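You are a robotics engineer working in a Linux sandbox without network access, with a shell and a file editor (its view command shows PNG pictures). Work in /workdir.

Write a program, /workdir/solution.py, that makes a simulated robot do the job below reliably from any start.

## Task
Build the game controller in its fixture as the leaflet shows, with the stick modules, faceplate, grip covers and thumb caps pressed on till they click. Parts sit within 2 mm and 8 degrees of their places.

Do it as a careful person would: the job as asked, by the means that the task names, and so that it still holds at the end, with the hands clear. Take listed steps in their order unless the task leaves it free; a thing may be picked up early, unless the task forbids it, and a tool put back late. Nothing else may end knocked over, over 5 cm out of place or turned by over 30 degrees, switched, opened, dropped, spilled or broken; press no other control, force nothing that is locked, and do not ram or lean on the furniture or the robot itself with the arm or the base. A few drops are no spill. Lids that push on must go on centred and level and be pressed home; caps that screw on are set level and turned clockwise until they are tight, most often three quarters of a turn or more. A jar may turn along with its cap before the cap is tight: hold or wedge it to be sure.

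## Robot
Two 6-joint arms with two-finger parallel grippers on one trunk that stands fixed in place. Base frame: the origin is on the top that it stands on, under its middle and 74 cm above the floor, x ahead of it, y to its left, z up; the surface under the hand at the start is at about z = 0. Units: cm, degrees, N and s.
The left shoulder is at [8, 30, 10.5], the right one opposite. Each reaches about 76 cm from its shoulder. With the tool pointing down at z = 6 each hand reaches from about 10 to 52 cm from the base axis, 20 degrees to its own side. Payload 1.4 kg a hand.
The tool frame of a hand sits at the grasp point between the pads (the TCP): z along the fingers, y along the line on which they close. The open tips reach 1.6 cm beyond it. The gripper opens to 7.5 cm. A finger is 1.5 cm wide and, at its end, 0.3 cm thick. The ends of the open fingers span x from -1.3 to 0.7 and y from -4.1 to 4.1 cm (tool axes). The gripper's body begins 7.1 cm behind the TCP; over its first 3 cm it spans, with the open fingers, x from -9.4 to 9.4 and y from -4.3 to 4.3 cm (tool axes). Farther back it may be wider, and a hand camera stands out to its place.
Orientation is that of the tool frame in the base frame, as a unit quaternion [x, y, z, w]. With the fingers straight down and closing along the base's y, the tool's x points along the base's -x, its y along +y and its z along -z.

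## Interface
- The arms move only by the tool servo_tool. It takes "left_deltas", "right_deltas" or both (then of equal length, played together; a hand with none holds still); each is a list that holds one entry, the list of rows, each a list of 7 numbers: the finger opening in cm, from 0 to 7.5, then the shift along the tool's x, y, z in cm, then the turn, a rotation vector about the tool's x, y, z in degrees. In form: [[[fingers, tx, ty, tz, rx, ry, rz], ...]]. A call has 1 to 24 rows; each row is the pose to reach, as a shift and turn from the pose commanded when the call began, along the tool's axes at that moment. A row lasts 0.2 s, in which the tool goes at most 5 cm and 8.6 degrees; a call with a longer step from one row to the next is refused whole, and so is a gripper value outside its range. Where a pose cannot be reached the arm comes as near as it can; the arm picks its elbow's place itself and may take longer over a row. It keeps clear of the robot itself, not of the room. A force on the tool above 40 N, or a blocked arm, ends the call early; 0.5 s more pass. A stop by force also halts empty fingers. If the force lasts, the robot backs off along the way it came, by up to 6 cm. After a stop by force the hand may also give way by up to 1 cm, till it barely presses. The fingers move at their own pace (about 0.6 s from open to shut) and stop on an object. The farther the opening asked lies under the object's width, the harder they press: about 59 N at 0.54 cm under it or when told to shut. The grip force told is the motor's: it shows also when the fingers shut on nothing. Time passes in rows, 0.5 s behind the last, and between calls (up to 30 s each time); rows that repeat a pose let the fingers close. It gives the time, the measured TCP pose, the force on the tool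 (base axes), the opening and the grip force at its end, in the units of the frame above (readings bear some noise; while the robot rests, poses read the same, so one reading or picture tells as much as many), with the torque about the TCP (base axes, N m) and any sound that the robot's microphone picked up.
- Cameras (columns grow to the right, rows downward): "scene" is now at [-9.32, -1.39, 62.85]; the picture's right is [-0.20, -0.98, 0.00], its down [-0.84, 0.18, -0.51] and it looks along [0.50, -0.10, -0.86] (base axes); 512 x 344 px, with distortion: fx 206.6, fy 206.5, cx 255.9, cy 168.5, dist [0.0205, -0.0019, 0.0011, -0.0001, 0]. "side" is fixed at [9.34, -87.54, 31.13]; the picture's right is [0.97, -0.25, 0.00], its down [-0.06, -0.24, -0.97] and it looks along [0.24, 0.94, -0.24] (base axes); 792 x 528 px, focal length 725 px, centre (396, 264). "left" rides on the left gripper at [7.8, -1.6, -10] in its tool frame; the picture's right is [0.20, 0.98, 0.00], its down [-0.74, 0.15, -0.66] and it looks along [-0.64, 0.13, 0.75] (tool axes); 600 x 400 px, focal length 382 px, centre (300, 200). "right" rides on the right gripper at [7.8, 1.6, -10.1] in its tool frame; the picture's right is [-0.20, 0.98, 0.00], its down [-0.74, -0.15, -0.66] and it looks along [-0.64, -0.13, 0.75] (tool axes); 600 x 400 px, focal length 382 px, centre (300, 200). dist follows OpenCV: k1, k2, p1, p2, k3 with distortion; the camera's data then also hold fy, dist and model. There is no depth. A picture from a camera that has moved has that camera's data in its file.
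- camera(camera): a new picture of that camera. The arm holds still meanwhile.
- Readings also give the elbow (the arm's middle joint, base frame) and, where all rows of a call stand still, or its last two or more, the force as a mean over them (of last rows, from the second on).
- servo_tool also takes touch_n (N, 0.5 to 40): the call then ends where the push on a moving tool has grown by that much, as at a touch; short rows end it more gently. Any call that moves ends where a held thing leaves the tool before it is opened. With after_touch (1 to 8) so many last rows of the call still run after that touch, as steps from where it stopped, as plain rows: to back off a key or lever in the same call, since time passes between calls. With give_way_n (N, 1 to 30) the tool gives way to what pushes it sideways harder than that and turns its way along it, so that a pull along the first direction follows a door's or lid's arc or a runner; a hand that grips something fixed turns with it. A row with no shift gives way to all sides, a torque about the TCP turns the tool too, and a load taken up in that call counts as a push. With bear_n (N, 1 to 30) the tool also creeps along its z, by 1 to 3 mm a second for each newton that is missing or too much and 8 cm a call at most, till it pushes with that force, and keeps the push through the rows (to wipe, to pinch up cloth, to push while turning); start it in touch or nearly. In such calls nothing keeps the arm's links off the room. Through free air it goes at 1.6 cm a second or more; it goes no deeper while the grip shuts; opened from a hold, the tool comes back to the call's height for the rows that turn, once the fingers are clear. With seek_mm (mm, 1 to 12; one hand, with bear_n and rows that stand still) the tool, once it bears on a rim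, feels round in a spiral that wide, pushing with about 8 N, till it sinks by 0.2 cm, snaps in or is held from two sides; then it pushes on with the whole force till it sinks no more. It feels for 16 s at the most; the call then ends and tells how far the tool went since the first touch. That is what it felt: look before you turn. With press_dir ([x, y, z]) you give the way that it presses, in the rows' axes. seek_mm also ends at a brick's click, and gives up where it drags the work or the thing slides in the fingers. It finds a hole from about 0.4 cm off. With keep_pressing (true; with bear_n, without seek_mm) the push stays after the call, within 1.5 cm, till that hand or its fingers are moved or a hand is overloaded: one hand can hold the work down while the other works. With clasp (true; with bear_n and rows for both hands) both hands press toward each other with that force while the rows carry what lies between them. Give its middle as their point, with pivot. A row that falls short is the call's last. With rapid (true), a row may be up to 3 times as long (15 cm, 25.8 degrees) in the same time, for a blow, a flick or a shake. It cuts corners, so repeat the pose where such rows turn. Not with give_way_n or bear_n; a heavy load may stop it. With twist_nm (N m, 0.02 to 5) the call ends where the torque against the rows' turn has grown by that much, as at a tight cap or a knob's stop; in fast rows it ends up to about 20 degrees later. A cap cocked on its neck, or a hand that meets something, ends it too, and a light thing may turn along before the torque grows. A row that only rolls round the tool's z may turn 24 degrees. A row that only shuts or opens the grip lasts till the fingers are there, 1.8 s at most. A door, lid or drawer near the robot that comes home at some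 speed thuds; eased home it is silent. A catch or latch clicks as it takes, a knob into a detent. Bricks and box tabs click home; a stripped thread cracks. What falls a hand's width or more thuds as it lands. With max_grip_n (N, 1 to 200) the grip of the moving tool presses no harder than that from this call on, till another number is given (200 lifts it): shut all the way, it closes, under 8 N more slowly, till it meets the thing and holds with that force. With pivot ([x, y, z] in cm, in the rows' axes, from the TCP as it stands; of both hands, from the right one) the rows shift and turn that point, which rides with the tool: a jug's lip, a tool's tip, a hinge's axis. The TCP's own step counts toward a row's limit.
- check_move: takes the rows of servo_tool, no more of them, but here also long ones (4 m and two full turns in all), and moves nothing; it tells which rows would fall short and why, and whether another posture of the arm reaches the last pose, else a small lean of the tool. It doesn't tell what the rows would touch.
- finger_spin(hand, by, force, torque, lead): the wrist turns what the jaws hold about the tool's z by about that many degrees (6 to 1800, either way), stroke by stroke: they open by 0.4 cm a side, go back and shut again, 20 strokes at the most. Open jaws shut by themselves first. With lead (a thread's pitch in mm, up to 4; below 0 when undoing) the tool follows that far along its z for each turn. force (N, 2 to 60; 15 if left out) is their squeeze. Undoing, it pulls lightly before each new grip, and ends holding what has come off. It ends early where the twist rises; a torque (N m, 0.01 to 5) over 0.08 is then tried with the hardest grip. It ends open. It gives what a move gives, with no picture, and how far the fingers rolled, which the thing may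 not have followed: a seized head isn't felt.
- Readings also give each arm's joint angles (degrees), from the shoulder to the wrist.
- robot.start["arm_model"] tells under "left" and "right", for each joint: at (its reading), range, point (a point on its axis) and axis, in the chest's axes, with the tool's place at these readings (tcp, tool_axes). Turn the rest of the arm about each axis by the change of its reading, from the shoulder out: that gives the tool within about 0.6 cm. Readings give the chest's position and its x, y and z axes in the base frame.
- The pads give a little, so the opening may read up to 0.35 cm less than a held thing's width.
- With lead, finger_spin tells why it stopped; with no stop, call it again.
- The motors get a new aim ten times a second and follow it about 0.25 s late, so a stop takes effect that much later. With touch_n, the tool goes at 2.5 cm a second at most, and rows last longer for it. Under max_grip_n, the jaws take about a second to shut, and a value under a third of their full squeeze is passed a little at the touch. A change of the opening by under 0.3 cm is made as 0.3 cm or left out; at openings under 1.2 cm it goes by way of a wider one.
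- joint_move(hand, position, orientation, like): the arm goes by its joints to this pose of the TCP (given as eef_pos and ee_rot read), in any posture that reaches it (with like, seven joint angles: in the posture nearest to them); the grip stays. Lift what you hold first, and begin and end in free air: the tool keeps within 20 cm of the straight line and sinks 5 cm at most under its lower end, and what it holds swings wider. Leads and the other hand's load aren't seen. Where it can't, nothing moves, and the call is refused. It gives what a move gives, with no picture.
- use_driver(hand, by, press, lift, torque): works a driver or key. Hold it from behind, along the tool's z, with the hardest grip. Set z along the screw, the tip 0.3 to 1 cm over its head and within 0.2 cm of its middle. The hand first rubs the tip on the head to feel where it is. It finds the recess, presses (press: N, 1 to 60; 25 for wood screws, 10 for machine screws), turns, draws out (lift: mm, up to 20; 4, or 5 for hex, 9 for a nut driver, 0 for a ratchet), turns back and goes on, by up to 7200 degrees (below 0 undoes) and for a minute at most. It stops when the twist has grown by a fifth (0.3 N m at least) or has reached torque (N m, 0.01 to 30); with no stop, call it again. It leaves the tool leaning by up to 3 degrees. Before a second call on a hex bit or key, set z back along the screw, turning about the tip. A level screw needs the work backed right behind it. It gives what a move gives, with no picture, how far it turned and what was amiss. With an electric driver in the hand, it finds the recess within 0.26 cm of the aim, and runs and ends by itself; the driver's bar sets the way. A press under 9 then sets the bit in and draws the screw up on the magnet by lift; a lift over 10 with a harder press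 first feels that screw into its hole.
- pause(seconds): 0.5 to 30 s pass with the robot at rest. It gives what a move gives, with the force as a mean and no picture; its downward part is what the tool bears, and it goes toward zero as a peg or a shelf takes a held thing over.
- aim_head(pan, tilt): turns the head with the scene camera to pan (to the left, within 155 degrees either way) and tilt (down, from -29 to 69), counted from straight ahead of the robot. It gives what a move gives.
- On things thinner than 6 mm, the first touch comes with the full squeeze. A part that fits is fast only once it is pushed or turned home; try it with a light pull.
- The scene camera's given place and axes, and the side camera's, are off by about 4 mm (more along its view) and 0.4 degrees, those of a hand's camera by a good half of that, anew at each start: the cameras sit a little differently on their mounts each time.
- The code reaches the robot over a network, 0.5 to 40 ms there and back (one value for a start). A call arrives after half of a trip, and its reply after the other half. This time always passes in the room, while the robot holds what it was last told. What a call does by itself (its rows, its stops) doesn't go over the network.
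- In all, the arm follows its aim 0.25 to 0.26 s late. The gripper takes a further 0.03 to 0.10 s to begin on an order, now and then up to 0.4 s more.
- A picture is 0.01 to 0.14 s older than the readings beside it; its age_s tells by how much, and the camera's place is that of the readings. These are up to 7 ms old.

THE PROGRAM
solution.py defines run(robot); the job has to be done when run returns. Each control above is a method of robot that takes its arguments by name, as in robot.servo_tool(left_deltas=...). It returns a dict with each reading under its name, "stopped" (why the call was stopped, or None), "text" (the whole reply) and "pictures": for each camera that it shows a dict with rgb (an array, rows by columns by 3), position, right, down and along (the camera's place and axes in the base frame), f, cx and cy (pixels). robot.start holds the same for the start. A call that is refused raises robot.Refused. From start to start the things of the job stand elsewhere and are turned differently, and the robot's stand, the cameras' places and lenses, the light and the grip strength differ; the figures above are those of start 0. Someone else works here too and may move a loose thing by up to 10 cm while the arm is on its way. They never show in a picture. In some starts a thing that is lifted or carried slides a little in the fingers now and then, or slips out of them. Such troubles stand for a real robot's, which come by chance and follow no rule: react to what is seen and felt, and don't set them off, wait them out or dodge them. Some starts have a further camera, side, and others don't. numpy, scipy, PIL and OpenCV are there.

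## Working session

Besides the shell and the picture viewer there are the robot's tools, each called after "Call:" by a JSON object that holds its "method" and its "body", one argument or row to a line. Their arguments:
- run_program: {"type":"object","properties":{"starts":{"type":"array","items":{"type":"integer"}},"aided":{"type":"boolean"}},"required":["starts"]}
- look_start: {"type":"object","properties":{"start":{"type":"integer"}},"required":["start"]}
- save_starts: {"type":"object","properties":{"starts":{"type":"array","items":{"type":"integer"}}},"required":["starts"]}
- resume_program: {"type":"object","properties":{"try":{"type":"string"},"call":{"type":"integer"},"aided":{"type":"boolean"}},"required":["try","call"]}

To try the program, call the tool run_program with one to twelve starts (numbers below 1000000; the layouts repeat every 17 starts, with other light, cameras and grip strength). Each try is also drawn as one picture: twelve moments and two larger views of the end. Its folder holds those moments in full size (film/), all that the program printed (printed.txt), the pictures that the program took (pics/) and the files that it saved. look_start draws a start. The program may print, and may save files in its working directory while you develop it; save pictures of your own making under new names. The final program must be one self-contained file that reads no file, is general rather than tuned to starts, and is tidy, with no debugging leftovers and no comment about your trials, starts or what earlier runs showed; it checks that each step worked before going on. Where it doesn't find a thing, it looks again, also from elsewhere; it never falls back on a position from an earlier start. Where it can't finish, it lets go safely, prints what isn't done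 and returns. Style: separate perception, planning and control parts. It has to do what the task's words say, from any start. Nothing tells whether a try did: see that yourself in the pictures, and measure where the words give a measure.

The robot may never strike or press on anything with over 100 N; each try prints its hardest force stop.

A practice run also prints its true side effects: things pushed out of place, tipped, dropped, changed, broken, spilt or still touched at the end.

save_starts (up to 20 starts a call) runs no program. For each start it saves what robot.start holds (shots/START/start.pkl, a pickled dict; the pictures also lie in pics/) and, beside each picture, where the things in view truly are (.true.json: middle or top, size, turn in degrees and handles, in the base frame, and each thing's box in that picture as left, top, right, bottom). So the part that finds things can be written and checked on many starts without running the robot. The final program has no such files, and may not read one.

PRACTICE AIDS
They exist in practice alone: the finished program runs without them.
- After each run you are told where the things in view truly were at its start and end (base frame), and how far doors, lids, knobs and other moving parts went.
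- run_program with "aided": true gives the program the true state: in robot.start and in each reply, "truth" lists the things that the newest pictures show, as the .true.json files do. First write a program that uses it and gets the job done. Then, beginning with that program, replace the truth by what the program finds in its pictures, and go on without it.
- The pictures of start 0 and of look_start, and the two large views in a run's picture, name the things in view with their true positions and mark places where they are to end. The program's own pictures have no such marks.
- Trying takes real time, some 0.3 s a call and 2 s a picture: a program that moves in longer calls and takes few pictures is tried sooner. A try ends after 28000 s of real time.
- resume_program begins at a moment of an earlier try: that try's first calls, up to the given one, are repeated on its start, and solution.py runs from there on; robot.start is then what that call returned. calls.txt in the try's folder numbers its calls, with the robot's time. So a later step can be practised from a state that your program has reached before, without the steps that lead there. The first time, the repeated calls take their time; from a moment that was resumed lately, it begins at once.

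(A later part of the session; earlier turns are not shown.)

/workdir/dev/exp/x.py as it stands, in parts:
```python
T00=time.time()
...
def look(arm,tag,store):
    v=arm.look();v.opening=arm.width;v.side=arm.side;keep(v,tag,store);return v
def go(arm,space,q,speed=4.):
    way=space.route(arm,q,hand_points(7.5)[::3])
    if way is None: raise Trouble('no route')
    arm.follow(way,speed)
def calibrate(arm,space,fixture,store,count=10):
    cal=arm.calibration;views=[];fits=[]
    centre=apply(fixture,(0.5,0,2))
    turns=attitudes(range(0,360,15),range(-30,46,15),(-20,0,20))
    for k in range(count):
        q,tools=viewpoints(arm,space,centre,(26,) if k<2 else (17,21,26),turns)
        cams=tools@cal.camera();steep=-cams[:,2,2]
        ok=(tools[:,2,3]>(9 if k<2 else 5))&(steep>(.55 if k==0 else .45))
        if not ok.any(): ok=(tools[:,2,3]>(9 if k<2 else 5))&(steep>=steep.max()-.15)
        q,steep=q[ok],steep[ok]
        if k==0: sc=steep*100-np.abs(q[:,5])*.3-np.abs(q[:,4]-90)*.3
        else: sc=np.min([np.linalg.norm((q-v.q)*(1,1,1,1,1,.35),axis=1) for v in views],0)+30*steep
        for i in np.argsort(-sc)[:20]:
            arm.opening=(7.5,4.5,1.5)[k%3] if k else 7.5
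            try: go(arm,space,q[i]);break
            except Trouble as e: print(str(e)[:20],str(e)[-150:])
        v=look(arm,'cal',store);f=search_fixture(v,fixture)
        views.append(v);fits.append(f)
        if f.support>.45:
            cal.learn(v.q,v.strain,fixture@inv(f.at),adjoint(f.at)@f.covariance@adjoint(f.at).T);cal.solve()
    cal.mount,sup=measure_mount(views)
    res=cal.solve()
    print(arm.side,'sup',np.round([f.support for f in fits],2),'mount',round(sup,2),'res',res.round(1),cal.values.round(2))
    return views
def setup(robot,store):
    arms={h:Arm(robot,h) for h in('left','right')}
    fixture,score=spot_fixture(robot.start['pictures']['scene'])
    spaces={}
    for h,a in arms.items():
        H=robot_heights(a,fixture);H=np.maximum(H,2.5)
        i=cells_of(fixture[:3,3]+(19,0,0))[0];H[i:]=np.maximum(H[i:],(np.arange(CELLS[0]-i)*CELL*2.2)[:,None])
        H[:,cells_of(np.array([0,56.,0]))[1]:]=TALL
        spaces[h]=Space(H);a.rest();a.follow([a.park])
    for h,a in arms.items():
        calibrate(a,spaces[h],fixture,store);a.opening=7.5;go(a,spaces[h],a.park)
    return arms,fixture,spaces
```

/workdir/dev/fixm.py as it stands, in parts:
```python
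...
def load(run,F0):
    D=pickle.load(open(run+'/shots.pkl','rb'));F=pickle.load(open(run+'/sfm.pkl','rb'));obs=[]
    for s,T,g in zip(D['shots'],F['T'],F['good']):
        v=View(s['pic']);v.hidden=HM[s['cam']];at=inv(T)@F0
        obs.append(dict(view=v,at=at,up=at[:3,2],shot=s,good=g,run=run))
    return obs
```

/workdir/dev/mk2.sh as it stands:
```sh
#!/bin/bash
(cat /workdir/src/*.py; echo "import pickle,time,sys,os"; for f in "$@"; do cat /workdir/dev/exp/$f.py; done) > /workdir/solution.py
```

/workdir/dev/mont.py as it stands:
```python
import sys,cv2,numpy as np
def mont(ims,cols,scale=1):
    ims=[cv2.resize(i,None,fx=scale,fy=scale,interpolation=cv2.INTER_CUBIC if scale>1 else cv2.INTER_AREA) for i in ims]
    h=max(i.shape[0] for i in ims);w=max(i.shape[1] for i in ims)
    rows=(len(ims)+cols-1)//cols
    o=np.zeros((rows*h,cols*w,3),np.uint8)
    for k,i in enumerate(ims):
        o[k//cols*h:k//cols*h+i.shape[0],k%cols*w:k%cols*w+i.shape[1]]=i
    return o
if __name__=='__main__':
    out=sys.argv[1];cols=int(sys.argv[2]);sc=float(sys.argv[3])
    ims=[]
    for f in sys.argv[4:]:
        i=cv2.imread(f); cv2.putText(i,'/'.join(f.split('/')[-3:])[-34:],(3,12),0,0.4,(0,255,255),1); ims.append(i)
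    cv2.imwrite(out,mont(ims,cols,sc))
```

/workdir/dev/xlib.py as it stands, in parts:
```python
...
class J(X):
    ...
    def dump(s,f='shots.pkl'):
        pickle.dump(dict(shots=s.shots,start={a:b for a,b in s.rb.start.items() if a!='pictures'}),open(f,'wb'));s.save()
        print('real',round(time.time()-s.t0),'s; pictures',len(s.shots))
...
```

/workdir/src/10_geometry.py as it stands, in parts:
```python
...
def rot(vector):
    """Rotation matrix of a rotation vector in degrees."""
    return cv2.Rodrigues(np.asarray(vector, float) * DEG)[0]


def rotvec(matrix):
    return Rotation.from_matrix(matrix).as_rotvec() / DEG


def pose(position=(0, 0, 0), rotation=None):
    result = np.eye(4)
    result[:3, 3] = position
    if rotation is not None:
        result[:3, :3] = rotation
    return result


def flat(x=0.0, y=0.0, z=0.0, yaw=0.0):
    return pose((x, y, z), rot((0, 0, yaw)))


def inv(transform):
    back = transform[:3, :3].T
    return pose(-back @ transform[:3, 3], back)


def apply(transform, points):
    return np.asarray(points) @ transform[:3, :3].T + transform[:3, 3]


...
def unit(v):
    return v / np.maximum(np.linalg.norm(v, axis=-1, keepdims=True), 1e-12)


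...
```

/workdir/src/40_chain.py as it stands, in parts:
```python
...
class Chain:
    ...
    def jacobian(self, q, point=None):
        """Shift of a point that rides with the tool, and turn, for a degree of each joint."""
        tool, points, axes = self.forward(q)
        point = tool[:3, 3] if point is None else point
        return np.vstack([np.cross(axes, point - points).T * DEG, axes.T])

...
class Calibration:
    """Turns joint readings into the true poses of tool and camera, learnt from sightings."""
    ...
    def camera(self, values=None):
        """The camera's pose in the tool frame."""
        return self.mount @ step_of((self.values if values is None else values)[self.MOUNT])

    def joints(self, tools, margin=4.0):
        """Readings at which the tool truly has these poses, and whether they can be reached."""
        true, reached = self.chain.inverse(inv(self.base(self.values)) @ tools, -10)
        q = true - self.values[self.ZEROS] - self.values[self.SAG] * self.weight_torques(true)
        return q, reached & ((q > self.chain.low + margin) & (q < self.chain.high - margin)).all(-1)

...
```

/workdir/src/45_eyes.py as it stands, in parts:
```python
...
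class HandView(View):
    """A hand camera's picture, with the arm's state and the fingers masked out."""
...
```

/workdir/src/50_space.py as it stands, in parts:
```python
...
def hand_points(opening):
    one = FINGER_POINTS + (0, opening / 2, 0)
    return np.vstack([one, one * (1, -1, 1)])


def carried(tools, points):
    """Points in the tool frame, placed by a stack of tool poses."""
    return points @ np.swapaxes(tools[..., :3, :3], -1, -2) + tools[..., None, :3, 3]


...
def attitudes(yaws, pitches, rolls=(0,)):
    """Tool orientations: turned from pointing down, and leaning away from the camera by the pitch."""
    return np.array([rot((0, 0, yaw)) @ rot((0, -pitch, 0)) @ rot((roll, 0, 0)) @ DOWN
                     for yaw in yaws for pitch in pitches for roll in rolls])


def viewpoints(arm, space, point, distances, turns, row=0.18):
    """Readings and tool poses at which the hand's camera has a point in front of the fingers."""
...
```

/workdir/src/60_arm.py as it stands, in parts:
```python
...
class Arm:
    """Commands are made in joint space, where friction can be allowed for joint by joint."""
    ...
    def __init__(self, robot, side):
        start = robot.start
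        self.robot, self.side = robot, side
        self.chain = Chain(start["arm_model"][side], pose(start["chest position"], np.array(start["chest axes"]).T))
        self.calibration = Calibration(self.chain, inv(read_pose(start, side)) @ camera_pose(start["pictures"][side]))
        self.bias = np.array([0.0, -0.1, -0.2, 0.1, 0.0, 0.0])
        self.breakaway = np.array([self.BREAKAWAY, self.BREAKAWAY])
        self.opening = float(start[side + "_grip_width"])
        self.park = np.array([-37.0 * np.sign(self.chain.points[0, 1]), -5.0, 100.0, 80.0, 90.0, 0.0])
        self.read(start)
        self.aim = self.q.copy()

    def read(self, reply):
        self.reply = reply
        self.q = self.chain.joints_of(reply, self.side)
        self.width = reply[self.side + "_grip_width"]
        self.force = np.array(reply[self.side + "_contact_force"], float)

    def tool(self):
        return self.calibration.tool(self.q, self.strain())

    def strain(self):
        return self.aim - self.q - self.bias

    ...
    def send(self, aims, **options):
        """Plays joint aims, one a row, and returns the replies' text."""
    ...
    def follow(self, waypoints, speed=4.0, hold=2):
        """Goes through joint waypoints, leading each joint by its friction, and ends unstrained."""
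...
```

View /workdir/runs/013_start0/film.png

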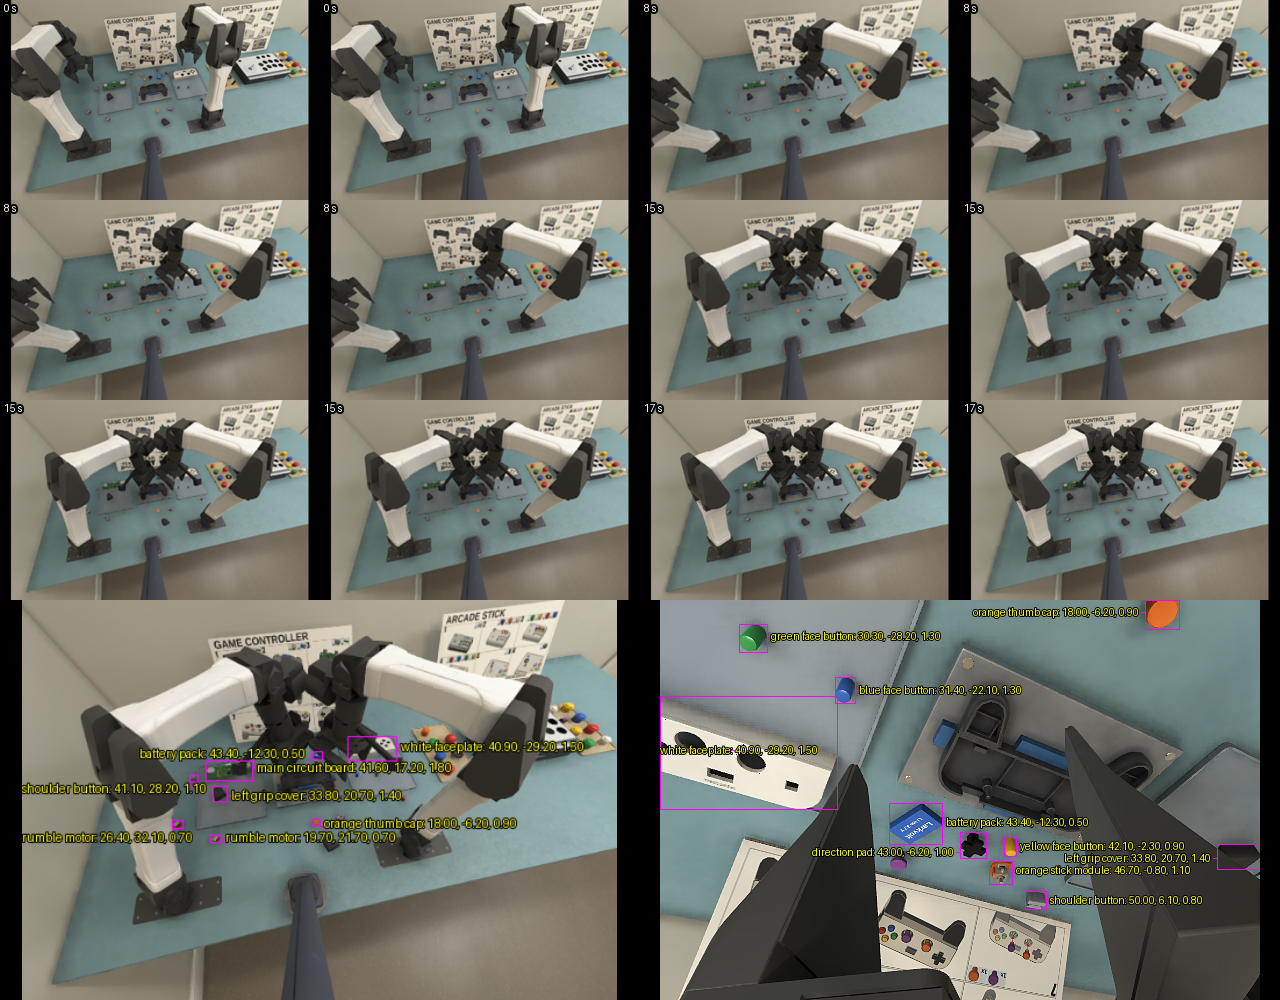

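```bash
cd /workdir && sed -i 's/self.park = np.array(\[-37.0 \* np.sign(self.chain.points\[0, 1\]), /self.park = np.array([37.0 * np.sign(self.chain.points[0, 1]) * self.chain.axes[0, 2], /' src/60_arm.py && dev/mk2.sh x e10
```

```text
(no output)
```

Call:
{"method": "run_program", "body": {
  "starts": [0]
}}

```text
start 0: the program crashed; ended at 310 s after 173 calls; force stops 0; side effects: none; picture: runs/014_start0/film.png
truly, at the start (base frame, cm): battery pack middle [43.4, -12.3, 0.5], turned -24.0 degrees; main circuit board middle [41.6, 17.2, 1.8], turned -90.0 degrees; rumble motor middle [19.7, 21.7, 0.7], turned 141.0 degrees; shoulder button middle [41.1, 28.2, 1.1], turned -147.0 degrees; rumble motor middle [26.4, 32.1, 0.7], turned 128.0 degrees; shoulder button middle [50.0, 6.1, 0.8], turned 97.0 degrees; yellow face button middle [42.1, -2.3, 0.9], turned -110.0 degrees; red face button middle [20.4, -33.1, 0.9], turned -147.0 degrees; blue face button middle [31.4, -22.1, 1.3], turned 135.0 degrees; green face button middle [30.3, -28.2, 1.3], turned 12.0 degrees; direction pad middle [43.0, -6.2, 1.0], turned 174.0 degrees; centre button middle [45.0, -17.5, 0.8], turned 21.0 degrees; white faceplate middle [40.9, -29.2, 1.5], turned -90.0 degrees; orange stick module middle [46.7, -0.8, 1.1], turned -163.0 degrees; orange thumb cap middle [18.0, -6.2, 0.9], turned 178.0 degrees; left grip cover middle [33.8, 20.7, 1.4], turned 116.0 degrees
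truly, at the end (base frame, cm): battery pack middle [43.4, -12.3, 0.5], turned -24.0 degrees; main circuit board middle [41.6, 17.2, 1.8], turned -90.0 degrees; rumble motor middle [19.7, 21.7, 0.7], turned 141.0 degrees; shoulder button middle [41.1, 28.2, 1.1], turned -147.0 degrees; rumble motor middle [26.4, 32.1, 0.7], turned 128.0 degrees; shoulder button middle [50.0, 6.1, 0.8], turned 97.0 degrees; yellow face button middle [42.1, -2.3, 0.9], turned -110.0 degrees; red face button middle [20.4, -33.1, 0.9], turned -147.0 degrees; blue face button middle [31.4, -22.1, 1.3], turned 135.0 degrees; green face button middle [30.3, -28.2, 1.3], turned 12.0 degrees; direction pad middle [49.1, -4.4, 1.0], turned 175.0 degrees; centre button middle [45.0, -17.5, 0.8], turned 21.0 degrees; white faceplate middle [40.9, -29.2, 1.5], turned -90.0 degrees; orange stick module middle [46.7, -0.8, 1.1], turned -163.0 degrees; orange thumb cap middle [18.0, -6.2, 0.9], turned 178.0 degrees; left grip cover middle [33.8, 20.7, 1.4], turned 116.0 degrees
left sup [0.83 0.77 0.82 0.77 0.73 0.79 0.76 0.82 0.76 0.77] mount 0.71 res [1.5 0.5 1.1 1.4 1.6 1.2 0.7 1.1 1.1 0.6] [ 1.65 -0.15 -0.24 -0.22 -0.94 -0.06  0.23  0.86  0.04  2.35  0.42  1.51  0.    0.04  0.04  0.62  0.92  0.   -0.    0.01 -0.03  0.13  0.   -0.  ]
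right sup [0.86 0.86 0.84 0.84 0.87 0.81 0.87 0.82 0.8  0.86] mount 0.76 res [0.7 1.  1.  0.9 0.6 2.1 0.5 1.3 0.8 1. ] [ 1.29 -0.23 -0.18  0.11 -1.57 -0.03 -0.13  0.74  0.8   0.91 -0.85 -0.43  0.    0.08  0.01  0.62  0.82  0.   -0.   -0.   -0.   -0.03 -0.02 -0.02]
41.95359420776367
left 15 10 0.53 [ 0.37 -0.02 -0.02 -0.02 -0.04] -0.02 [-0.    2.77 -0.72  0.7  -0.2  -0.09]
left 20 5 0.49 [ 0.14 -0.04 -0.05 -0.07 -0.08] -0.03 [-0.02  2.23 -0.9   0.91 -0.1   0.  ]
left 48 25 0.69 [ 0.37 -0.   -0.02 -0.26 -0.3 ] -0.24 [ 0.07  1.48  0.08 -0.12  0.08  0.02]
left 45 35 0.61 [ 0.44  0.14 -0.18 -0.28 -0.3 ] -0.26 [ 0.06  1.45  0.11 -0.15  0.06  0.02]
left 25 42 0.43 [ 0.13 -0.04 -0.23 -0.23 -0.22] -0.2 [-0.08  2.9  -0.66  0.54  0.07  0.  ]
left 32 38 0.52 [ 0.32  0.01 -0.21 -0.24 -0.27] -0.2 [ 0.06  2.21 -0.16  0.14  0.04  0.02]
left 22 0 0.53 [ 0.25  0.08 -0.08 -0.07 -0.1 ] -0.04 [-0.01  1.47 -0.27  0.25  0.    0.01]
right 15 -20 no route no route
right 20 -45 0.57 [ 0.28  0.05 -0.17 -0.19 -0.21] -0.17 [-0.26  3.8  -0.8   0.7  -0.02 -0.03]
right 22 -18 0.5 [ 0.19 -0.07 -0.08 -0.11 -0.11] -0.08 [-0.05  4.01 -1.3   1.08 -0.08 -0.08]
right 22 0 0.65 [ 0.19  0.07 -0.1  -0.1  -0.12] -0.07 [ 0.06  1.9  -0.56  0.55 -0.01 -0.03]
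right 48 -20 0.68 [ 0.55  0.3   0.1  -0.25 -0.27] -0.26 [0.   1.42 0.01 0.01 0.08 0.01]
right 30 -43 0.58 [ 0.28  0.   -0.21 -0.22 -0.24] -0.21 [ 0.07  2.6  -0.53  0.48  0.11  0.01]
right 50 -36 0.78 [ 0.74  0.15  0.08 -0.34 -0.37] -0.33 [-0.08  1.61  0.06 -0.07 -0.01  0.01]
Traceback (most recent call last):
  File "solution.py", line 1103, in run
    a.opening=7.5;go(a,spaces[h],a.park)
                  ~~^^^^^^^^^^^^^^^^^^^^
  File "solution.py", line 1042, in go
    if way is None: raise Trouble('no route')
                    ^^^^^^^^^^^^^^^^^^^^^^^^^
<run_path>.Trouble: no route
```

```bash
cd /workdir && python3 - <<'E'
p='dev/exp/x.py';s=open(p).read()
s=s.replace("(19,0,0))[0]","(21,0,0))[0]").replace("H=np.maximum(H,2.5)","H=np.maximum(H,2.3)")
s=s.replace("""    print(arm.side,'sup',np.round([f.support for f in fits],2),'mount',round(sup,2),'res',res.round(1),cal.values.round(2))
""","""    print(arm.side,'sup',round(min(f.support for f in fits),2),'mount',round(sup,2),'res',res.max().round(1),cal.values[:6].round(2))
""")
s=s.replace("def setup(robot,store):","def setup(robot,store,count=10):").replace("calibrate(a,spaces[h],fixture,store);","calibrate(a,spaces[h],fixture,store,count);")
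s+='''
def home(a,space):
    a.opening=7.5
    try: go(a,space,a.park)
    except Trouble: a.follow([a.park])
def closeups(a,space,c,name,S,n,dists=(12,13.5,15,17,20)):
    cal=a.calibration;turns=attitudes(range(0,360,15),range(-40,51,10),(-25,0,25))
    q,tools=map(np.concatenate,zip(*[viewpoints(a,space,c,dists,turns,row) for row in(.2,.38)]))
    if not len(q): return
    cams=tools@cal.camera();d=cams[:,:3,3]-c;dist=np.linalg.norm(d,axis=1);d=unit(d);ch=[]
    for k in range(n):
        sc=(np.min([np.linalg.norm(d-d[i],axis=1) for i in ch],0) if ch else d[:,2])-.05*dist-(d[:,2]<.35)
        ch.append(sc.argmax())
    a.opening=7.5
    while ch:
        i=min(ch,key=lambda i:np.abs(q[i]-a.q).max());ch.remove(i)
        try: go(a,space,q[i]);look(a,dict(name=name,centre=c),S)
        except Trouble as e: print(name,str(e)[:20],str(e)[-80:])
'''
open(p,'w').write(s)
E
cat > dev/exp/e10.py <<'E'
def run(robot):
    np.set_printoptions(precision=2,suppress=True,linewidth=250)
    S=[];L=[];TR=[];arms,fixture,spaces=setup(robot,S,16)
    try:
      things={}
      def upd():
        tr=robot.camera(camera='scene').get('truth',[]);TR.append((len(S),tr))
        return tr
      print(str(upd())[:600])
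      for h,spots in(('left',[(15,10),(20,5),(48,25),(45,35),(25,42),(32,38),(22,0),(22,12),(30,46),(27.5,-6),(37,2.5)]),('right',[(20,-45),(22,-18),(22,0),(48,-20),(30,-43),(50,-36),(17,-42),(27.5,-6),(37,-14.8)])):
        a=arms[h];cal=a.calibration;a.opening=0.
        for n,(x,y) in enumerate(spots):
            yaw=np.degrees(np.arctan2(y-a.chain.points[0,1],x-6));r=np.hypot(y-a.chain.points[0,1],x-6)
            R=attitudes([yaw+(0,40,-40)[n%3]*(r<35)],[15 if r>38 else (5,20,-10)[n%3]])[0];T=pose((x,y,0),R)
            deck=.99*(abs(y+6)<10 and 25<x<39)
            low=lambda T:apply(T,hand_points(0))[:,2].min()
            T=flat(z=deck-low(T))@T
            try:
                go(a,spaces[h],cal.joints(flat(z=5)@T)[0])
                a.follow([cal.joints(flat(z=z)@T)[0] for z in(2,.4)],2.)
                q0=a.q.copy();aim=a.aim.copy();zs=[]
                per=-a.chain.jacobian(q0)[2,1];d=np.array([0,1,0,0,0,0.])
                for depth in(.4,.7,1.,1.3):
                    a.send([aim+d*(a.DRAG[1]+depth/per)]*2);zs.append((a.q.copy(),a.strain()))
                a.send([a.q+a.bias]*2);zs.append((a.q.copy(),a.strain()));L.append((h,deck,zs))
                a.follow([cal.joints(flat(z=z)@T)[0] for z in(2,5)],2.)
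            except Trouble as e: print(h,x,y,str(e)[:20],str(e)[-150:])
        home(a,spaces[h])
      P={'battery':(43.4,-12.3,.5),'board':(41.6,17.2,1.8),'motor':(19.7,21.7,.7),'shoulder':(41.1,28.2,1.1),'motor2':(26.4,32.1,.7),'shoulder2':(50,6.1,.8),'yellow':(42.1,-2.3,.9),'red':(20.4,-33.1,.9),'blue':(31.4,-22.1,1.3),'green':(30.3,-28.2,1.3),'pad':(43,-6.2,1),'centre':(45,-17.5,.8),'faceplate':(40.9,-29.2,1.5),'orange module':(46.7,-.8,1.1),'orange cap':(18,-6.2,.9),'left cover':(33.8,20.7,1.4),'purple module':(18,-14,1.1),'purple cap':(50,-12,.9),'right cover':(11,-9,1)}
      for h in('left','right'):
        a=arms[h]
        for name,c in P.items():
            c=np.array(c)+(1,0,0)
            if (c[1]>-4)==(h=='left'):
                big=name in('board','faceplate')
                closeups(a,spaces[h],c,name,S,10 if big else 4 if name in('red','blue','green','yellow','purple cap') else 7,(15,17,20) if big else(12,13.5,15,17,20))
        closeups(a,spaces[h],np.array([35,-6+(23 if h=='left' else -23),.4]),'tray',S,4,(26,32))
        home(a,spaces[h]);upd()
    finally:
      pickle.dump(dict(S=S,L=L,TR=TR,fixture=fixture,start={k:v for k,v in robot.start.items()},cal={h:(a.calibration.values,a.calibration.mount,a.calibration.sightings) for h,a in arms.items()}),open('D.pkl','wb'));print(time.time()-T00,len(S))
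E
dev/mk2.sh x e10
```

```text
(no output)
```

Call:
{"method": "run_program", "body": {
  "starts": [0,17,34],
  "aided": true
}}

```text
start 0: the program ran to its end; ended at 887 s after 514 calls; force stops 0; side effects: none; picture: runs/015_start0/film.png
truly, at the start (base frame, cm): battery pack middle [43.4, -12.3, 0.5], turned -24.0 degrees; main circuit board middle [41.6, 17.2, 1.8], turned -90.0 degrees; rumble motor middle [19.7, 21.7, 0.7], turned 141.0 degrees; shoulder button middle [41.1, 28.2, 1.1], turned -147.0 degrees; rumble motor middle [26.4, 32.1, 0.7], turned 128.0 degrees; shoulder button middle [50.0, 6.1, 0.8], turned 97.0 degrees; yellow face button middle [42.1, -2.3, 0.9], turned -110.0 degrees; red face button middle [20.4, -33.1, 0.9], turned -147.0 degrees; blue face button middle [31.4, -22.1, 1.3], turned 135.0 degrees; green face button middle [30.3, -28.2, 1.3], turned 12.0 degrees; direction pad middle [43.0, -6.2, 1.0], turned 174.0 degrees; centre button middle [45.0, -17.5, 0.8], turned 21.0 degrees; white faceplate middle [40.9, -29.2, 1.5], turned -90.0 degrees; orange stick module middle [46.7, -0.8, 1.1], turned -163.0 degrees; orange thumb cap middle [18.0, -6.2, 0.9], turned 178.0 degrees; left grip cover middle [33.8, 20.7, 1.4], turned 116.0 degrees
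truly, at the end (base frame, cm): battery pack middle [43.4, -12.3, 0.5], turned -24.0 degrees; main circuit board middle [41.6, 17.2, 1.8], turned -90.0 degrees; rumble motor middle [19.7, 21.7, 0.7], turned 141.0 degrees; shoulder button middle [41.1, 28.2, 1.1], turned -147.0 degrees; rumble motor middle [26.4, 32.1, 0.7], turned 128.0 degrees; shoulder button middle [50.0, 6.1, 0.8], turned 97.0 degrees; yellow face button middle [42.1, -2.3, 0.9], turned -110.0 degrees; red face button middle [20.4, -33.1, 0.9], turned -147.0 degrees; blue face button middle [31.4, -22.1, 1.3], turned 135.0 degrees; green face button middle [30.3, -28.2, 1.3], turned 12.0 degrees; direction pad middle [43.0, -6.2, 1.0], turned 174.0 degrees; centre button middle [45.0, -17.5, 0.8], turned 21.0 degrees; white faceplate middle [40.9, -29.2, 1.5], turned -90.0 degrees; orange stick module middle [46.7, -0.8, 1.1], turned -163.0 degrees; orange thumb cap middle [18.0, -6.2, 0.9], turned 178.0 degrees; left grip cover middle [33.8, 20.7, 1.4], turned 116.0 degrees
left sup 0.72 mount 0.7 res 3.2 [ 1.69 -0.15 -0.3  -0.11 -0.88 -0.06]
right sup 0.75 mount 0.76 res 1.9 [ 1.25 -0.25 -0.14 -0.   -1.5  -0.04]
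[{'name': 'battery pack', 'centre': [43.4, -12.3, 0.5], 'size': [4.6, 3.0, 0.9], 'yaw': -24.0, 'tilt': 0, 'foot_top_z': [0.0, 0.9]}, {'name': 'main circuit board', 'centre': [41.6, 17.2, 1.8], 'size': [14.4, 4.4, 1.0], 'yaw': -90.0, 'tilt': 0, 'foot_top_z': [1.3, 2.3]}, {'name': 'rumble motor', 'centre': [19.7, 21.7, 0.7], 'size': [1.6, 2.1, 1.5], 'yaw': 141.0, 'tilt': 0, 'foot_top_z': [0.0, 1.5]}, {'name': 'shoulder button', 'centre': [41.1, 28.2, 1.1], 'size': [2.4, 1.3, 1.6], 'yaw': -147.0, 'tilt': 24, 'foot_top_z': [-0.1, 2.4]}, {'name': 'rumble motor', 'centre': [26.4, 32.1, 0.7], 'size':
right 17 -42 the right arm was st 's z of: [130.0, 0.0]
chest position: [-0.01, 0.0, 10.5]
chest axes: [[1.0, 0.0, 0.0], [0.0, 1.0, 0.0], [0.0, 0.0, 1.0]]
head pan, tilt: [-11.8, 59.2]
267.6022524833679 164

start 17: the program ran to its end; ended at 857 s after 503 calls; force stops 0; side effects: none; picture: runs/015_start17/film.png
truly, at the start (base frame, cm): battery pack middle [43.4, -12.3, 0.5], turned -24.0 degrees; main circuit board middle [41.6, 17.2, 1.8], turned -90.0 degrees; rumble motor middle [19.7, 21.7, 0.7], turned 141.0 degrees; shoulder button middle [41.1, 28.2, 1.1], turned -147.0 degrees; rumble motor middle [26.4, 32.1, 0.7], turned 128.0 degrees; shoulder button middle [50.0, 6.1, 0.8], turned 97.0 degrees; yellow face button middle [42.1, -2.3, 0.9], turned -110.0 degrees; red face button middle [20.4, -33.1, 0.9], turned -147.0 degrees; blue face button middle [31.4, -22.1, 1.3], turned 135.0 degrees; green face button middle [30.3, -28.2, 1.3], turned 12.0 degrees; direction pad middle [43.0, -6.2, 1.0], turned 174.0 degrees; centre button middle [45.0, -17.5, 0.8], turned 21.0 degrees; white faceplate middle [40.9, -29.2, 1.5], turned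 -90.0 degrees; orange stick module middle [46.7, -0.8, 1.1], turned -163.0 degrees; orange thumb cap middle [18.0, -6.2, 0.9], turned 178.0 degrees; left grip cover middle [33.8, 20.7, 1.4], turned 116.0 degrees
truly, at the end (base frame, cm): battery pack middle [43.4, -12.3, 0.5], turned -24.0 degrees; main circuit board middle [41.6, 17.2, 1.8], turned -90.0 degrees; rumble motor middle [19.7, 21.7, 0.7], turned 141.0 degrees; shoulder button middle [41.1, 28.2, 1.1], turned -147.0 degrees; rumble motor middle [26.4, 32.1, 0.7], turned 128.0 degrees; shoulder button middle [50.0, 6.1, 0.8], turned 97.0 degrees; yellow face button middle [42.1, -2.3, 0.9], turned -110.0 degrees; red face button middle [20.4, -33.1, 0.9], turned -147.0 degrees; blue face button middle [31.4, -22.1, 1.3], turned 135.0 degrees; green face button middle [30.3, -28.2, 1.3], turned 12.0 degrees; direction pad middle [43.0, -6.2, 1.0], turned 174.0 degrees; centre button middle [45.0, -17.5, 0.8], turned 21.0 degrees; white faceplate middle [41.0, -29.2, 1.5], turned -90.0 degrees; orange stick module middle [46.7, -0.8, 1.1], turned -163.0 degrees; orange thumb cap middle [18.0, -6.2, 0.9], turned 178.0 degrees; left grip cover middle [33.8, 20.7, 1.4], turned 116.0 degrees
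left sup 0.76 mount 0.74 res 2.5 [ 1.72 -0.16 -0.37  0.03 -0.81 -0.06]
right sup 0.73 mount 0.69 res 3.1 [ 1.25 -0.29 -0.17  0.03 -1.56 -0.03]
[{'name': 'battery pack', 'centre': [43.4, -12.3, 0.5], 'size': [4.6, 3.0, 0.9], 'yaw': -24.0, 'tilt': 0, 'foot_top_z': [0.0, 0.9]}, {'name': 'main circuit board', 'centre': [41.6, 17.2, 1.8], 'size': [14.4, 4.4, 1.0], 'yaw': -90.0, 'tilt': 0, 'foot_top_z': [1.3, 2.3]}, {'name': 'rumble motor', 'centre': [19.7, 21.7, 0.7], 'size': [1.6, 2.1, 1.5], 'yaw': 141.0, 'tilt': 0, 'foot_top_z': [0.0, 1.5]}, {'name': 'shoulder button', 'centre': [41.1, 28.2, 1.1], 'size': [2.4, 1.3, 1.6], 'yaw': -147.0, 'tilt': 24, 'foot_top_z': [-0.1, 2.4]}, {'name': 'rumble motor', 'centre': [26.4, 32.1, 0.7], 'size':
right 17 -42 the right arm was st  z of: [130.0, 0.0]
chest position: [-0.01, -0.0, 10.49]
chest axes: [[1.0, 0.0, 0.0], [0.0, 1.0, 0.0], [0.0, 0.0, 1.0]]
head pan, tilt: [-13.1, 66.8]
purple module no route no route
right cover no route no route
right cover no route no route
tray no route no route
265.54140543937683 160

start 34: the program ran to its end; ended at 868 s after 513 calls; force stops 0; side effects: none; picture: runs/015_start34/film.png
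truly, at the start (base frame, cm): battery pack middle [43.4, -12.3, 0.5], turned -24.0 degrees; main circuit board middle [41.6, 17.2, 1.8], turned -90.0 degrees; rumble motor middle [19.7, 21.7, 0.7], turned 141.0 degrees; shoulder button middle [41.1, 28.2, 1.1], turned -147.0 degrees; rumble motor middle [26.4, 32.1, 0.7], turned 128.0 degrees; shoulder button middle [50.0, 6.1, 0.8], turned 97.0 degrees; yellow face button middle [42.1, -2.3, 0.9], turned -110.0 degrees; red face button middle [20.4, -33.1, 0.9], turned -147.0 degrees; blue face button middle [31.4, -22.1, 1.3], turned 135.0 degrees; green face button middle [30.3, -28.2, 1.3], turned 12.0 degrees; direction pad middle [43.0, -6.2, 1.0], turned 174.0 degrees; centre button middle [45.0, -17.5, 0.8], turned 21.0 degrees; white faceplate middle [40.9, -29.2, 1.5], turned -90.0 degrees; orange stick module middle [46.7, -0.8, 1.1], turned -163.0 degrees; orange thumb cap middle [18.0, -6.2, 0.9], turned 178.0 degrees; left grip cover middle [33.8, 20.7, 1.4], turned 116.0 degrees
truly, at the end (base frame, cm): battery pack middle [43.4, -12.3, 0.5], turned -24.0 degrees; main circuit board middle [41.6, 17.2, 1.8], turned -90.0 degrees; rumble motor middle [19.7, 21.7, 0.7], turned 141.0 degrees; shoulder button middle [41.1, 28.2, 1.1], turned -146.0 degrees; rumble motor middle [26.4, 32.1, 0.7], turned 128.0 degrees; shoulder button middle [50.0, 6.1, 0.8], turned 97.0 degrees; yellow face button middle [42.1, -2.3, 0.9], turned -110.0 degrees; red face button middle [20.4, -33.1, 0.9], turned -147.0 degrees; blue face button middle [31.4, -22.1, 1.3], turned 135.0 degrees; green face button middle [30.3, -28.2, 1.3], turned 12.0 degrees; direction pad middle [43.0, -6.2, 1.0], turned 174.0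 degrees; centre button middle [45.0, -17.5, 0.8], turned 21.0 degrees; white faceplate middle [40.9, -29.2, 1.5], turned -90.0 degrees; orange stick module middle [46.7, -0.8, 1.1], turned -163.0 degrees; orange thumb cap middle [18.0, -6.2, 0.9], turned 178.0 degrees; left grip cover middle [33.8, 20.7, 1.4], turned 116.0 degrees
left sup 0.73 mount 0.7 res 2.5 [ 0.62  0.38 -0.24  0.1  -0.68 -0.05]
right sup 0.76 mount 0.73 res 2.5 [ 0.26  0.27 -0.15  0.01 -1.51 -0.03]
[{'name': 'battery pack', 'centre': [43.4, -12.3, 0.5], 'size': [4.6, 3.0, 0.9], 'yaw': -24.0, 'tilt': 0, 'foot_top_z': [0.0, 0.9]}, {'name': 'main circuit board', 'centre': [41.6, 17.2, 1.8], 'size': [14.4, 4.4, 1.0], 'yaw': -90.0, 'tilt': 0, 'foot_top_z': [1.3, 2.3]}, {'name': 'rumble motor', 'centre': [19.7, 21.7, 0.7], 'size': [1.6, 2.1, 1.5], 'yaw': 141.0, 'tilt': 0, 'foot_top_z': [0.0, 1.5]}, {'name': 'shoulder button', 'centre': [41.1, 28.2, 1.1], 'size': [2.4, 1.3, 1.6], 'yaw': -147.0, 'tilt': 24, 'foot_top_z': [-0.1, 2.4]}, {'name': 'rumble motor', 'centre': [26.4, 32.1, 0.7], 'size':
right 17 -42 the right arm was st s z of: [130.0, 0.0]
chest position: [-0.0, -0.02, 10.49]
chest axes: [[1.0, 0.0, 0.0], [0.0, 1.0, 0.0], [0.0, 0.0, 1.0]]
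head pan, tilt: [10.4, 53.5]
right cover no route no route
262.32752871513367 163
```

```bash
cd /workdir/dev && cat >> core.py <<'E'
def loadrun(r):
    D=pickle.load(open(f'/workdir/runs/{r}/D.pkl','rb'))
    class R: start=D['start']
    D['arms']={h:Arm(R,h) for h in('left','right')}
    for h,a in D['arms'].items(): a.calibration.values,a.calibration.mount,a.calibration.sightings=D['cal'][h]
    return D
def hv(D,s):
    return HandView(s['pic'],D['arms'][s['side']].calibration,s['q'],s['strain'],s['width'])
E
cat > c1.py <<'E'
from core import *
R=['015_start0','015_start17','015_start34'];DD=[loadrun(r) for r in R]
sets=[]
for D in DD:
    for h,a in D['arms'].items():
        c=a.calibration;q,st,seen,wh=(np.array(x) for x in zip(*c.sightings))
        T=[(dk,zs) for hh,dk,zs in D['L'] if hh==h]
        sets.append(dict(c=c,q=q,st=st,seen=seen,wh=wh,fix=D['fixture'],h=h,tq=np.array([zs[-1][0] for _,zs in T]),ts=np.array([zs[-1][1] for _,zs in T]),tz=np.array([d for d,_ in T]),T=T))
TP=hand_points(0)[:8];TP=np.vstack([TP,TP*(1,-1,1)])
if __name__=='__main__':
  for s in sets[:2]:
    for dk,zs in s['T']:
        t=s['c'].tool(zs[-1][0]);print(s['h'],t[:2,3].round(0),np.array([carried(s['c'].tool(q,st),TP)[:,2].min()-dk for q,st in zs]).round(2),zs[-2][1].round(1))
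E
python3 c1.py
```

```text
left [15. 10.] [-0.03 -0.05 -0.03 -0.07 -0.02] [-0.   2.   1.  -1.1  0.1 -0.1]
left [20.  5.] [0.05 0.04 0.03 0.02 0.06] [-0.2  2.5  0.4 -0.7  0.1 -0.1]
left [48. 25.] [ 0.54 -0.1  -0.19 -0.19 -0.13] [ 0.2  1.9  0.1 -0.1  0.   0.1]
left [45. 35.] [ 0.44  0.03 -0.18 -0.22 -0.16] [-0.1  1.9  0.2 -0.2 -0.2  0. ]
left [25. 42.] [-0.06 -0.09 -0.1  -0.11 -0.07] [-0.   1.7  1.1 -1.2 -0.1  0.1]
left [32. 38.] [ 0.01 -0.17 -0.18 -0.2  -0.12] [ 0.2  2.1  0.5 -0.7  0.1 -0. ]
left [22.  0.] [ 0.18 -0.04 -0.07 -0.09 -0.03] [-0.1  2.4  0.1 -0.2  0.1  0.1]
left [22. 12.] [0.05 0.03 0.02 0.   0.03] [-0.   2.1  1.  -1.1  0.3  0.4]
left [30. 46.] [-0.13 -0.19 -0.24 -0.22 -0.15] [-0.   2.   0.6 -0.5 -0.1 -0.1]
left [27. -6.] [0.18 0.16 0.15 0.15 0.21] [-0.1  2.4  0.1 -0.4  0.1  0.1]
left [37.  3.] [0.48 0.15 0.13 0.12 0.17] [-0.1  2.3  0.3 -0.3  0.  -0. ]
right [ 20. -45.] [-0.05 -0.11 -0.11 -0.14 -0.08] [ 0.2  2.   0.9 -1.1 -0.2  0.2]
right [ 22. -18.] [0.06 0.04 0.04 0.02 0.05] [-0.1  2.3  1.1 -1.2  0.2  0. ]
right [22. -0.] [ 0.18 -0.04 -0.06 -0.07 -0.  ] [-0.1  2.4  0.2 -0.5 -0.1 -0. ]
right [ 48. -20.] [ 0.41 -0.04 -0.21 -0.21 -0.15] [-0.   2.1 -0.1 -0.4 -0.1 -0. ]
right [ 30. -43.] [-0.02 -0.05 -0.06 -0.09 -0.03] [-0.   2.4  0.4 -0.8 -0.   0.1]
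right [ 50. -36.] [ 0.34 -0.05 -0.13 -0.25 -0.2 ] [ 0.   2.  -0.1 -0.2 -0.1  0.1]
right [27. -6.] [0.23 0.22 0.2  0.18 0.24] [ 0.1  2.7  0.4 -0.5 -0.  -0.1]
right [ 37. -15.] [0.09 0.07 0.05 0.04 0.11] [-0.1  2.5  0.3 -0.4  0.   0.1]
```

```bash
cd /workdir/dev && cat > c2.py <<'E'
from c1 import *
import copy
free=Calibration.SPREAD>0;nf=free.sum()
NAMES=['table','tip','tiltx','tilty','scale','f','Lup','Lfore','Lw4x','Lw4z','Ltool','Lshx','s2cos','camx','camz']
def model(s,v,e):
    c=copy.copy(s['c']);ch=copy.copy(c.chain);c.chain=ch
    P=ch.points.copy();T=ch.tool.copy()
    def shift(k,d): P[k:]+=d;T[:3,3]+=d
    shift(2,unit(P[2]-P[1])*e['Lup']);shift(3,unit(P[3]-P[2])*e['Lfore']);shift(4,np.array([e['Lw4x'],0,e['Lw4z']]));T[:3,3]+=T[:3,2]*e['Ltool'];shift(1,np.array([e['Lshx'],0,0]))
    ch.points,ch.tool=P,T;c.values=v;return c
def resid(s,x,e,detail=False):
    v=Calibration.USUAL.copy();v[free]+=x*SP[free];c=model(s,v,e)
    cam=c.tool(s['q'],s['st'])@c.camera()
    F=s['fix']@pose((0.5,0,2));rel=inv(F)@np.linalg.inv(s['seen']);rel[:,:3,3]*=1+e['scale']/100
    loc=np.linalg.inv(rel);loc[:,2,3]*=1+e['f']/100;rel=np.linalg.inv(loc)
    seen=np.linalg.inv(F@pose(rotation=rot((e['tiltx'],e['tilty'],0)))@rel)
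    err=seen@cam@pose((e['camx'],0,e['camz']));err=np.c_[err[:,:3,3],rotvec(err[:,:3,:3])]
    z=carried(c.tool(s['tq'],s['ts']),TP+(0,0,e['tip']))[...,2].min(1)-np.where(s['tz']>0,s['tz'],e['table'])
    if detail: return err,z,v
    return np.r_[(s['wh']@err[...,None]).ravel(),z/.03,x]
def fit(names,show=True,base=1.):
    global SP
    SP=Calibration.SPREAD.copy();SP[3:5]=base
    def E(p): return {**{k:0. for k in NAMES},**dict(zip(names,p))}
    def f(p): e=E(p[:len(names)]);return np.r_[np.concatenate([resid(s,p[len(names)+i*nf:][:nf],e) for i,s in enumerate(sets)]),p[:len(names)]/3]
    n=len(names)+nf*len(sets);sp=np.zeros((len(f(np.zeros(n))),n));sp[:,:len(names)]=1;r0=0
    for i,s in enumerate(sets):
        m=len(resid(s,np.zeros(nf),E([0]*len(names))));sp[r0:r0+m,len(names)+i*nf:][:,:nf]=1;r0+=m
    r=least_squares(f,np.zeros(n),jac_sparsity=sp,loss='soft_l1',f_scale=2.,max_nfev=25,tr_options=dict(atol=1e-10,btol=1e-10,maxiter=2000))
    e=E(r.x[:len(names)]);out=[resid(s,r.x[len(names)+i*nf:][:nf],e,True) for i,s in enumerate(sets)]
    print(round(r.cost),{k:round(float(e[k]),2) for k in names},'zrms',np.concatenate([o[1] for o in out]).std().round(3),'cam',np.concatenate([o[0] for o in out]).std(0).round(3))
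    if show:
        for o in out: print('  ',o[2][:18].round(2))
    return out
if __name__=='__main__':
    fit(['table','tip'])
    fit(['table','tip','scale'],False)
    fit(['table','tip','scale','tiltx','tilty'],True)
    fit(['table','tip','scale','tiltx','tilty','f'],False)
    fit(['table','tip','scale','tiltx','tilty','f','Lup','Lfore','Lw4x','Lw4z','Ltool','Lshx'],True)
E
time python3 c2.py
```

```text
300 {'table': -0.22, 'tip': 0.17} zrms 0.055 cam [0.051 0.059 0.034 0.132 0.122 0.09 ]
   [ 1.74 -0.15 -0.35  0.1  -0.82 -0.06  0.24  0.27  0.45  2.52  0.35  1.5   0.    0.04 -0.02  0.41  0.8   0.  ]
   [ 1.29 -0.27 -0.19 -0.16 -1.48 -0.03 -0.12  0.6   1.15  0.93 -0.93 -0.38  0.    0.06 -0.07  0.67  0.8   0.  ]
   [ 1.76 -0.15 -0.37  0.11 -0.82 -0.07  0.28  0.11  0.3   2.46  0.32  1.37  0.    0.05  0.04  0.39  0.78  0.  ]
   [ 1.28 -0.32 -0.2  -0.15 -1.48 -0.02 -0.09  0.8   0.71  0.94 -0.9  -0.39  0.    0.05 -0.01  0.63  0.78  0.  ]
   [ 0.7   0.34 -0.31  0.14 -0.72 -0.06  0.23  0.17  0.63  2.4   0.39  1.51  0.    0.04 -0.02  0.34  0.89  0.  ]
   [ 0.28  0.24 -0.23 -0.16 -1.44 -0.03 -0.11  0.65  1.03  1.05 -0.91 -0.4   0.    0.05 -0.07  0.71  0.69  0.  ]
296 {'table': -0.22, 'tip': 0.15, 'scale': -0.21} zrms 0.054 cam [0.051 0.058 0.034 0.132 0.12  0.091]
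287 {'table': -0.22, 'tip': 0.15, 'scale': -0.19, 'tiltx': -0.03, 'tilty': -0.17} zrms 0.055 cam [0.049 0.059 0.033 0.133 0.118 0.089]
   [ 1.69 -0.16 -0.4   0.06 -0.92 -0.06  0.22  0.3   0.23  2.47  0.38  1.47  0.    0.04  0.03  0.38  0.77  0.  ]
   [ 1.27 -0.24 -0.25 -0.13 -1.63 -0.03 -0.13  0.57  0.96  0.9  -0.9  -0.41  0.    0.07 -0.02  0.62  0.8   0.  ]
   [ 1.7  -0.15 -0.43  0.08 -0.92 -0.06  0.26  0.12  0.09  2.42  0.36  1.34  0.    0.05  0.08  0.35  0.74  0.  ]
   [ 1.25 -0.28 -0.24 -0.12 -1.64 -0.03 -0.12  0.76  0.56  0.87 -0.87 -0.43  0.    0.05  0.04  0.58  0.81  0.  ]
   [ 0.66  0.33 -0.38  0.11 -0.82 -0.05  0.21  0.17  0.42  2.37  0.43  1.48  0.    0.04  0.02  0.3   0.86  0.  ]
   [ 0.27  0.28 -0.27 -0.14 -1.59 -0.03 -0.13  0.6   0.91  0.97 -0.88 -0.43  0.    0.06 -0.02  0.65  0.7   0.  ]
285 {'table': -0.22, 'tip': 0.14, 'scale': -1.08, 'tiltx': -0.03, 'tilty': -0.17, 'f': 0.9} zrms 0.054 cam [0.049 0.058 0.033 0.132 0.117 0.089]
279 {'table': -0.22, 'tip': 0.08, 'scale': -2.54, 'tiltx': -0.05, 'tilty': -0.18, 'f': 2.02, 'Lup': -0.08, 'Lfore': -0.16, 'Lw4x': -0.03, 'Lw4z': 0.08, 'Ltool': 0.07, 'Lshx': 0.17} zrms 0.053 cam [0.048 0.058 0.032 0.133 0.116 0.089]
   [ 1.73 -0.21 -0.48  0.06 -0.91 -0.06  0.23  0.34  0.39  2.48  0.39  1.49  0.    0.04 -0.01  0.39  0.78  0.  ]
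   [ 1.3  -0.21 -0.32 -0.14 -1.64 -0.03 -0.13  0.56  1.18  0.91 -0.9  -0.41  0.    0.07 -0.06  0.63  0.81  0.  ]
   [ 1.74 -0.21 -0.51  0.07 -0.92 -0.07  0.26  0.15  0.24  2.44  0.36  1.35  0.    0.04  0.04  0.37  0.75  0.  ]
   [ 1.28 -0.24 -0.32 -0.13 -1.64 -0.03 -0.13  0.73  0.8   0.89 -0.86 -0.43  0.    0.06 -0.01  0.61  0.83  0.  ]
   [ 0.7   0.28 -0.44  0.09 -0.84 -0.05  0.21  0.23  0.6   2.33  0.42  1.5   0.    0.03 -0.01  0.3   0.87  0.  ]
   [ 0.3   0.32 -0.35 -0.15 -1.59 -0.03 -0.13  0.57  1.12  1.   -0.87 -0.44  0.    0.06 -0.07  0.67  0.71  0.  ]
real	0m12.078s
user	0m12.032s
sys	0m0.208s
```

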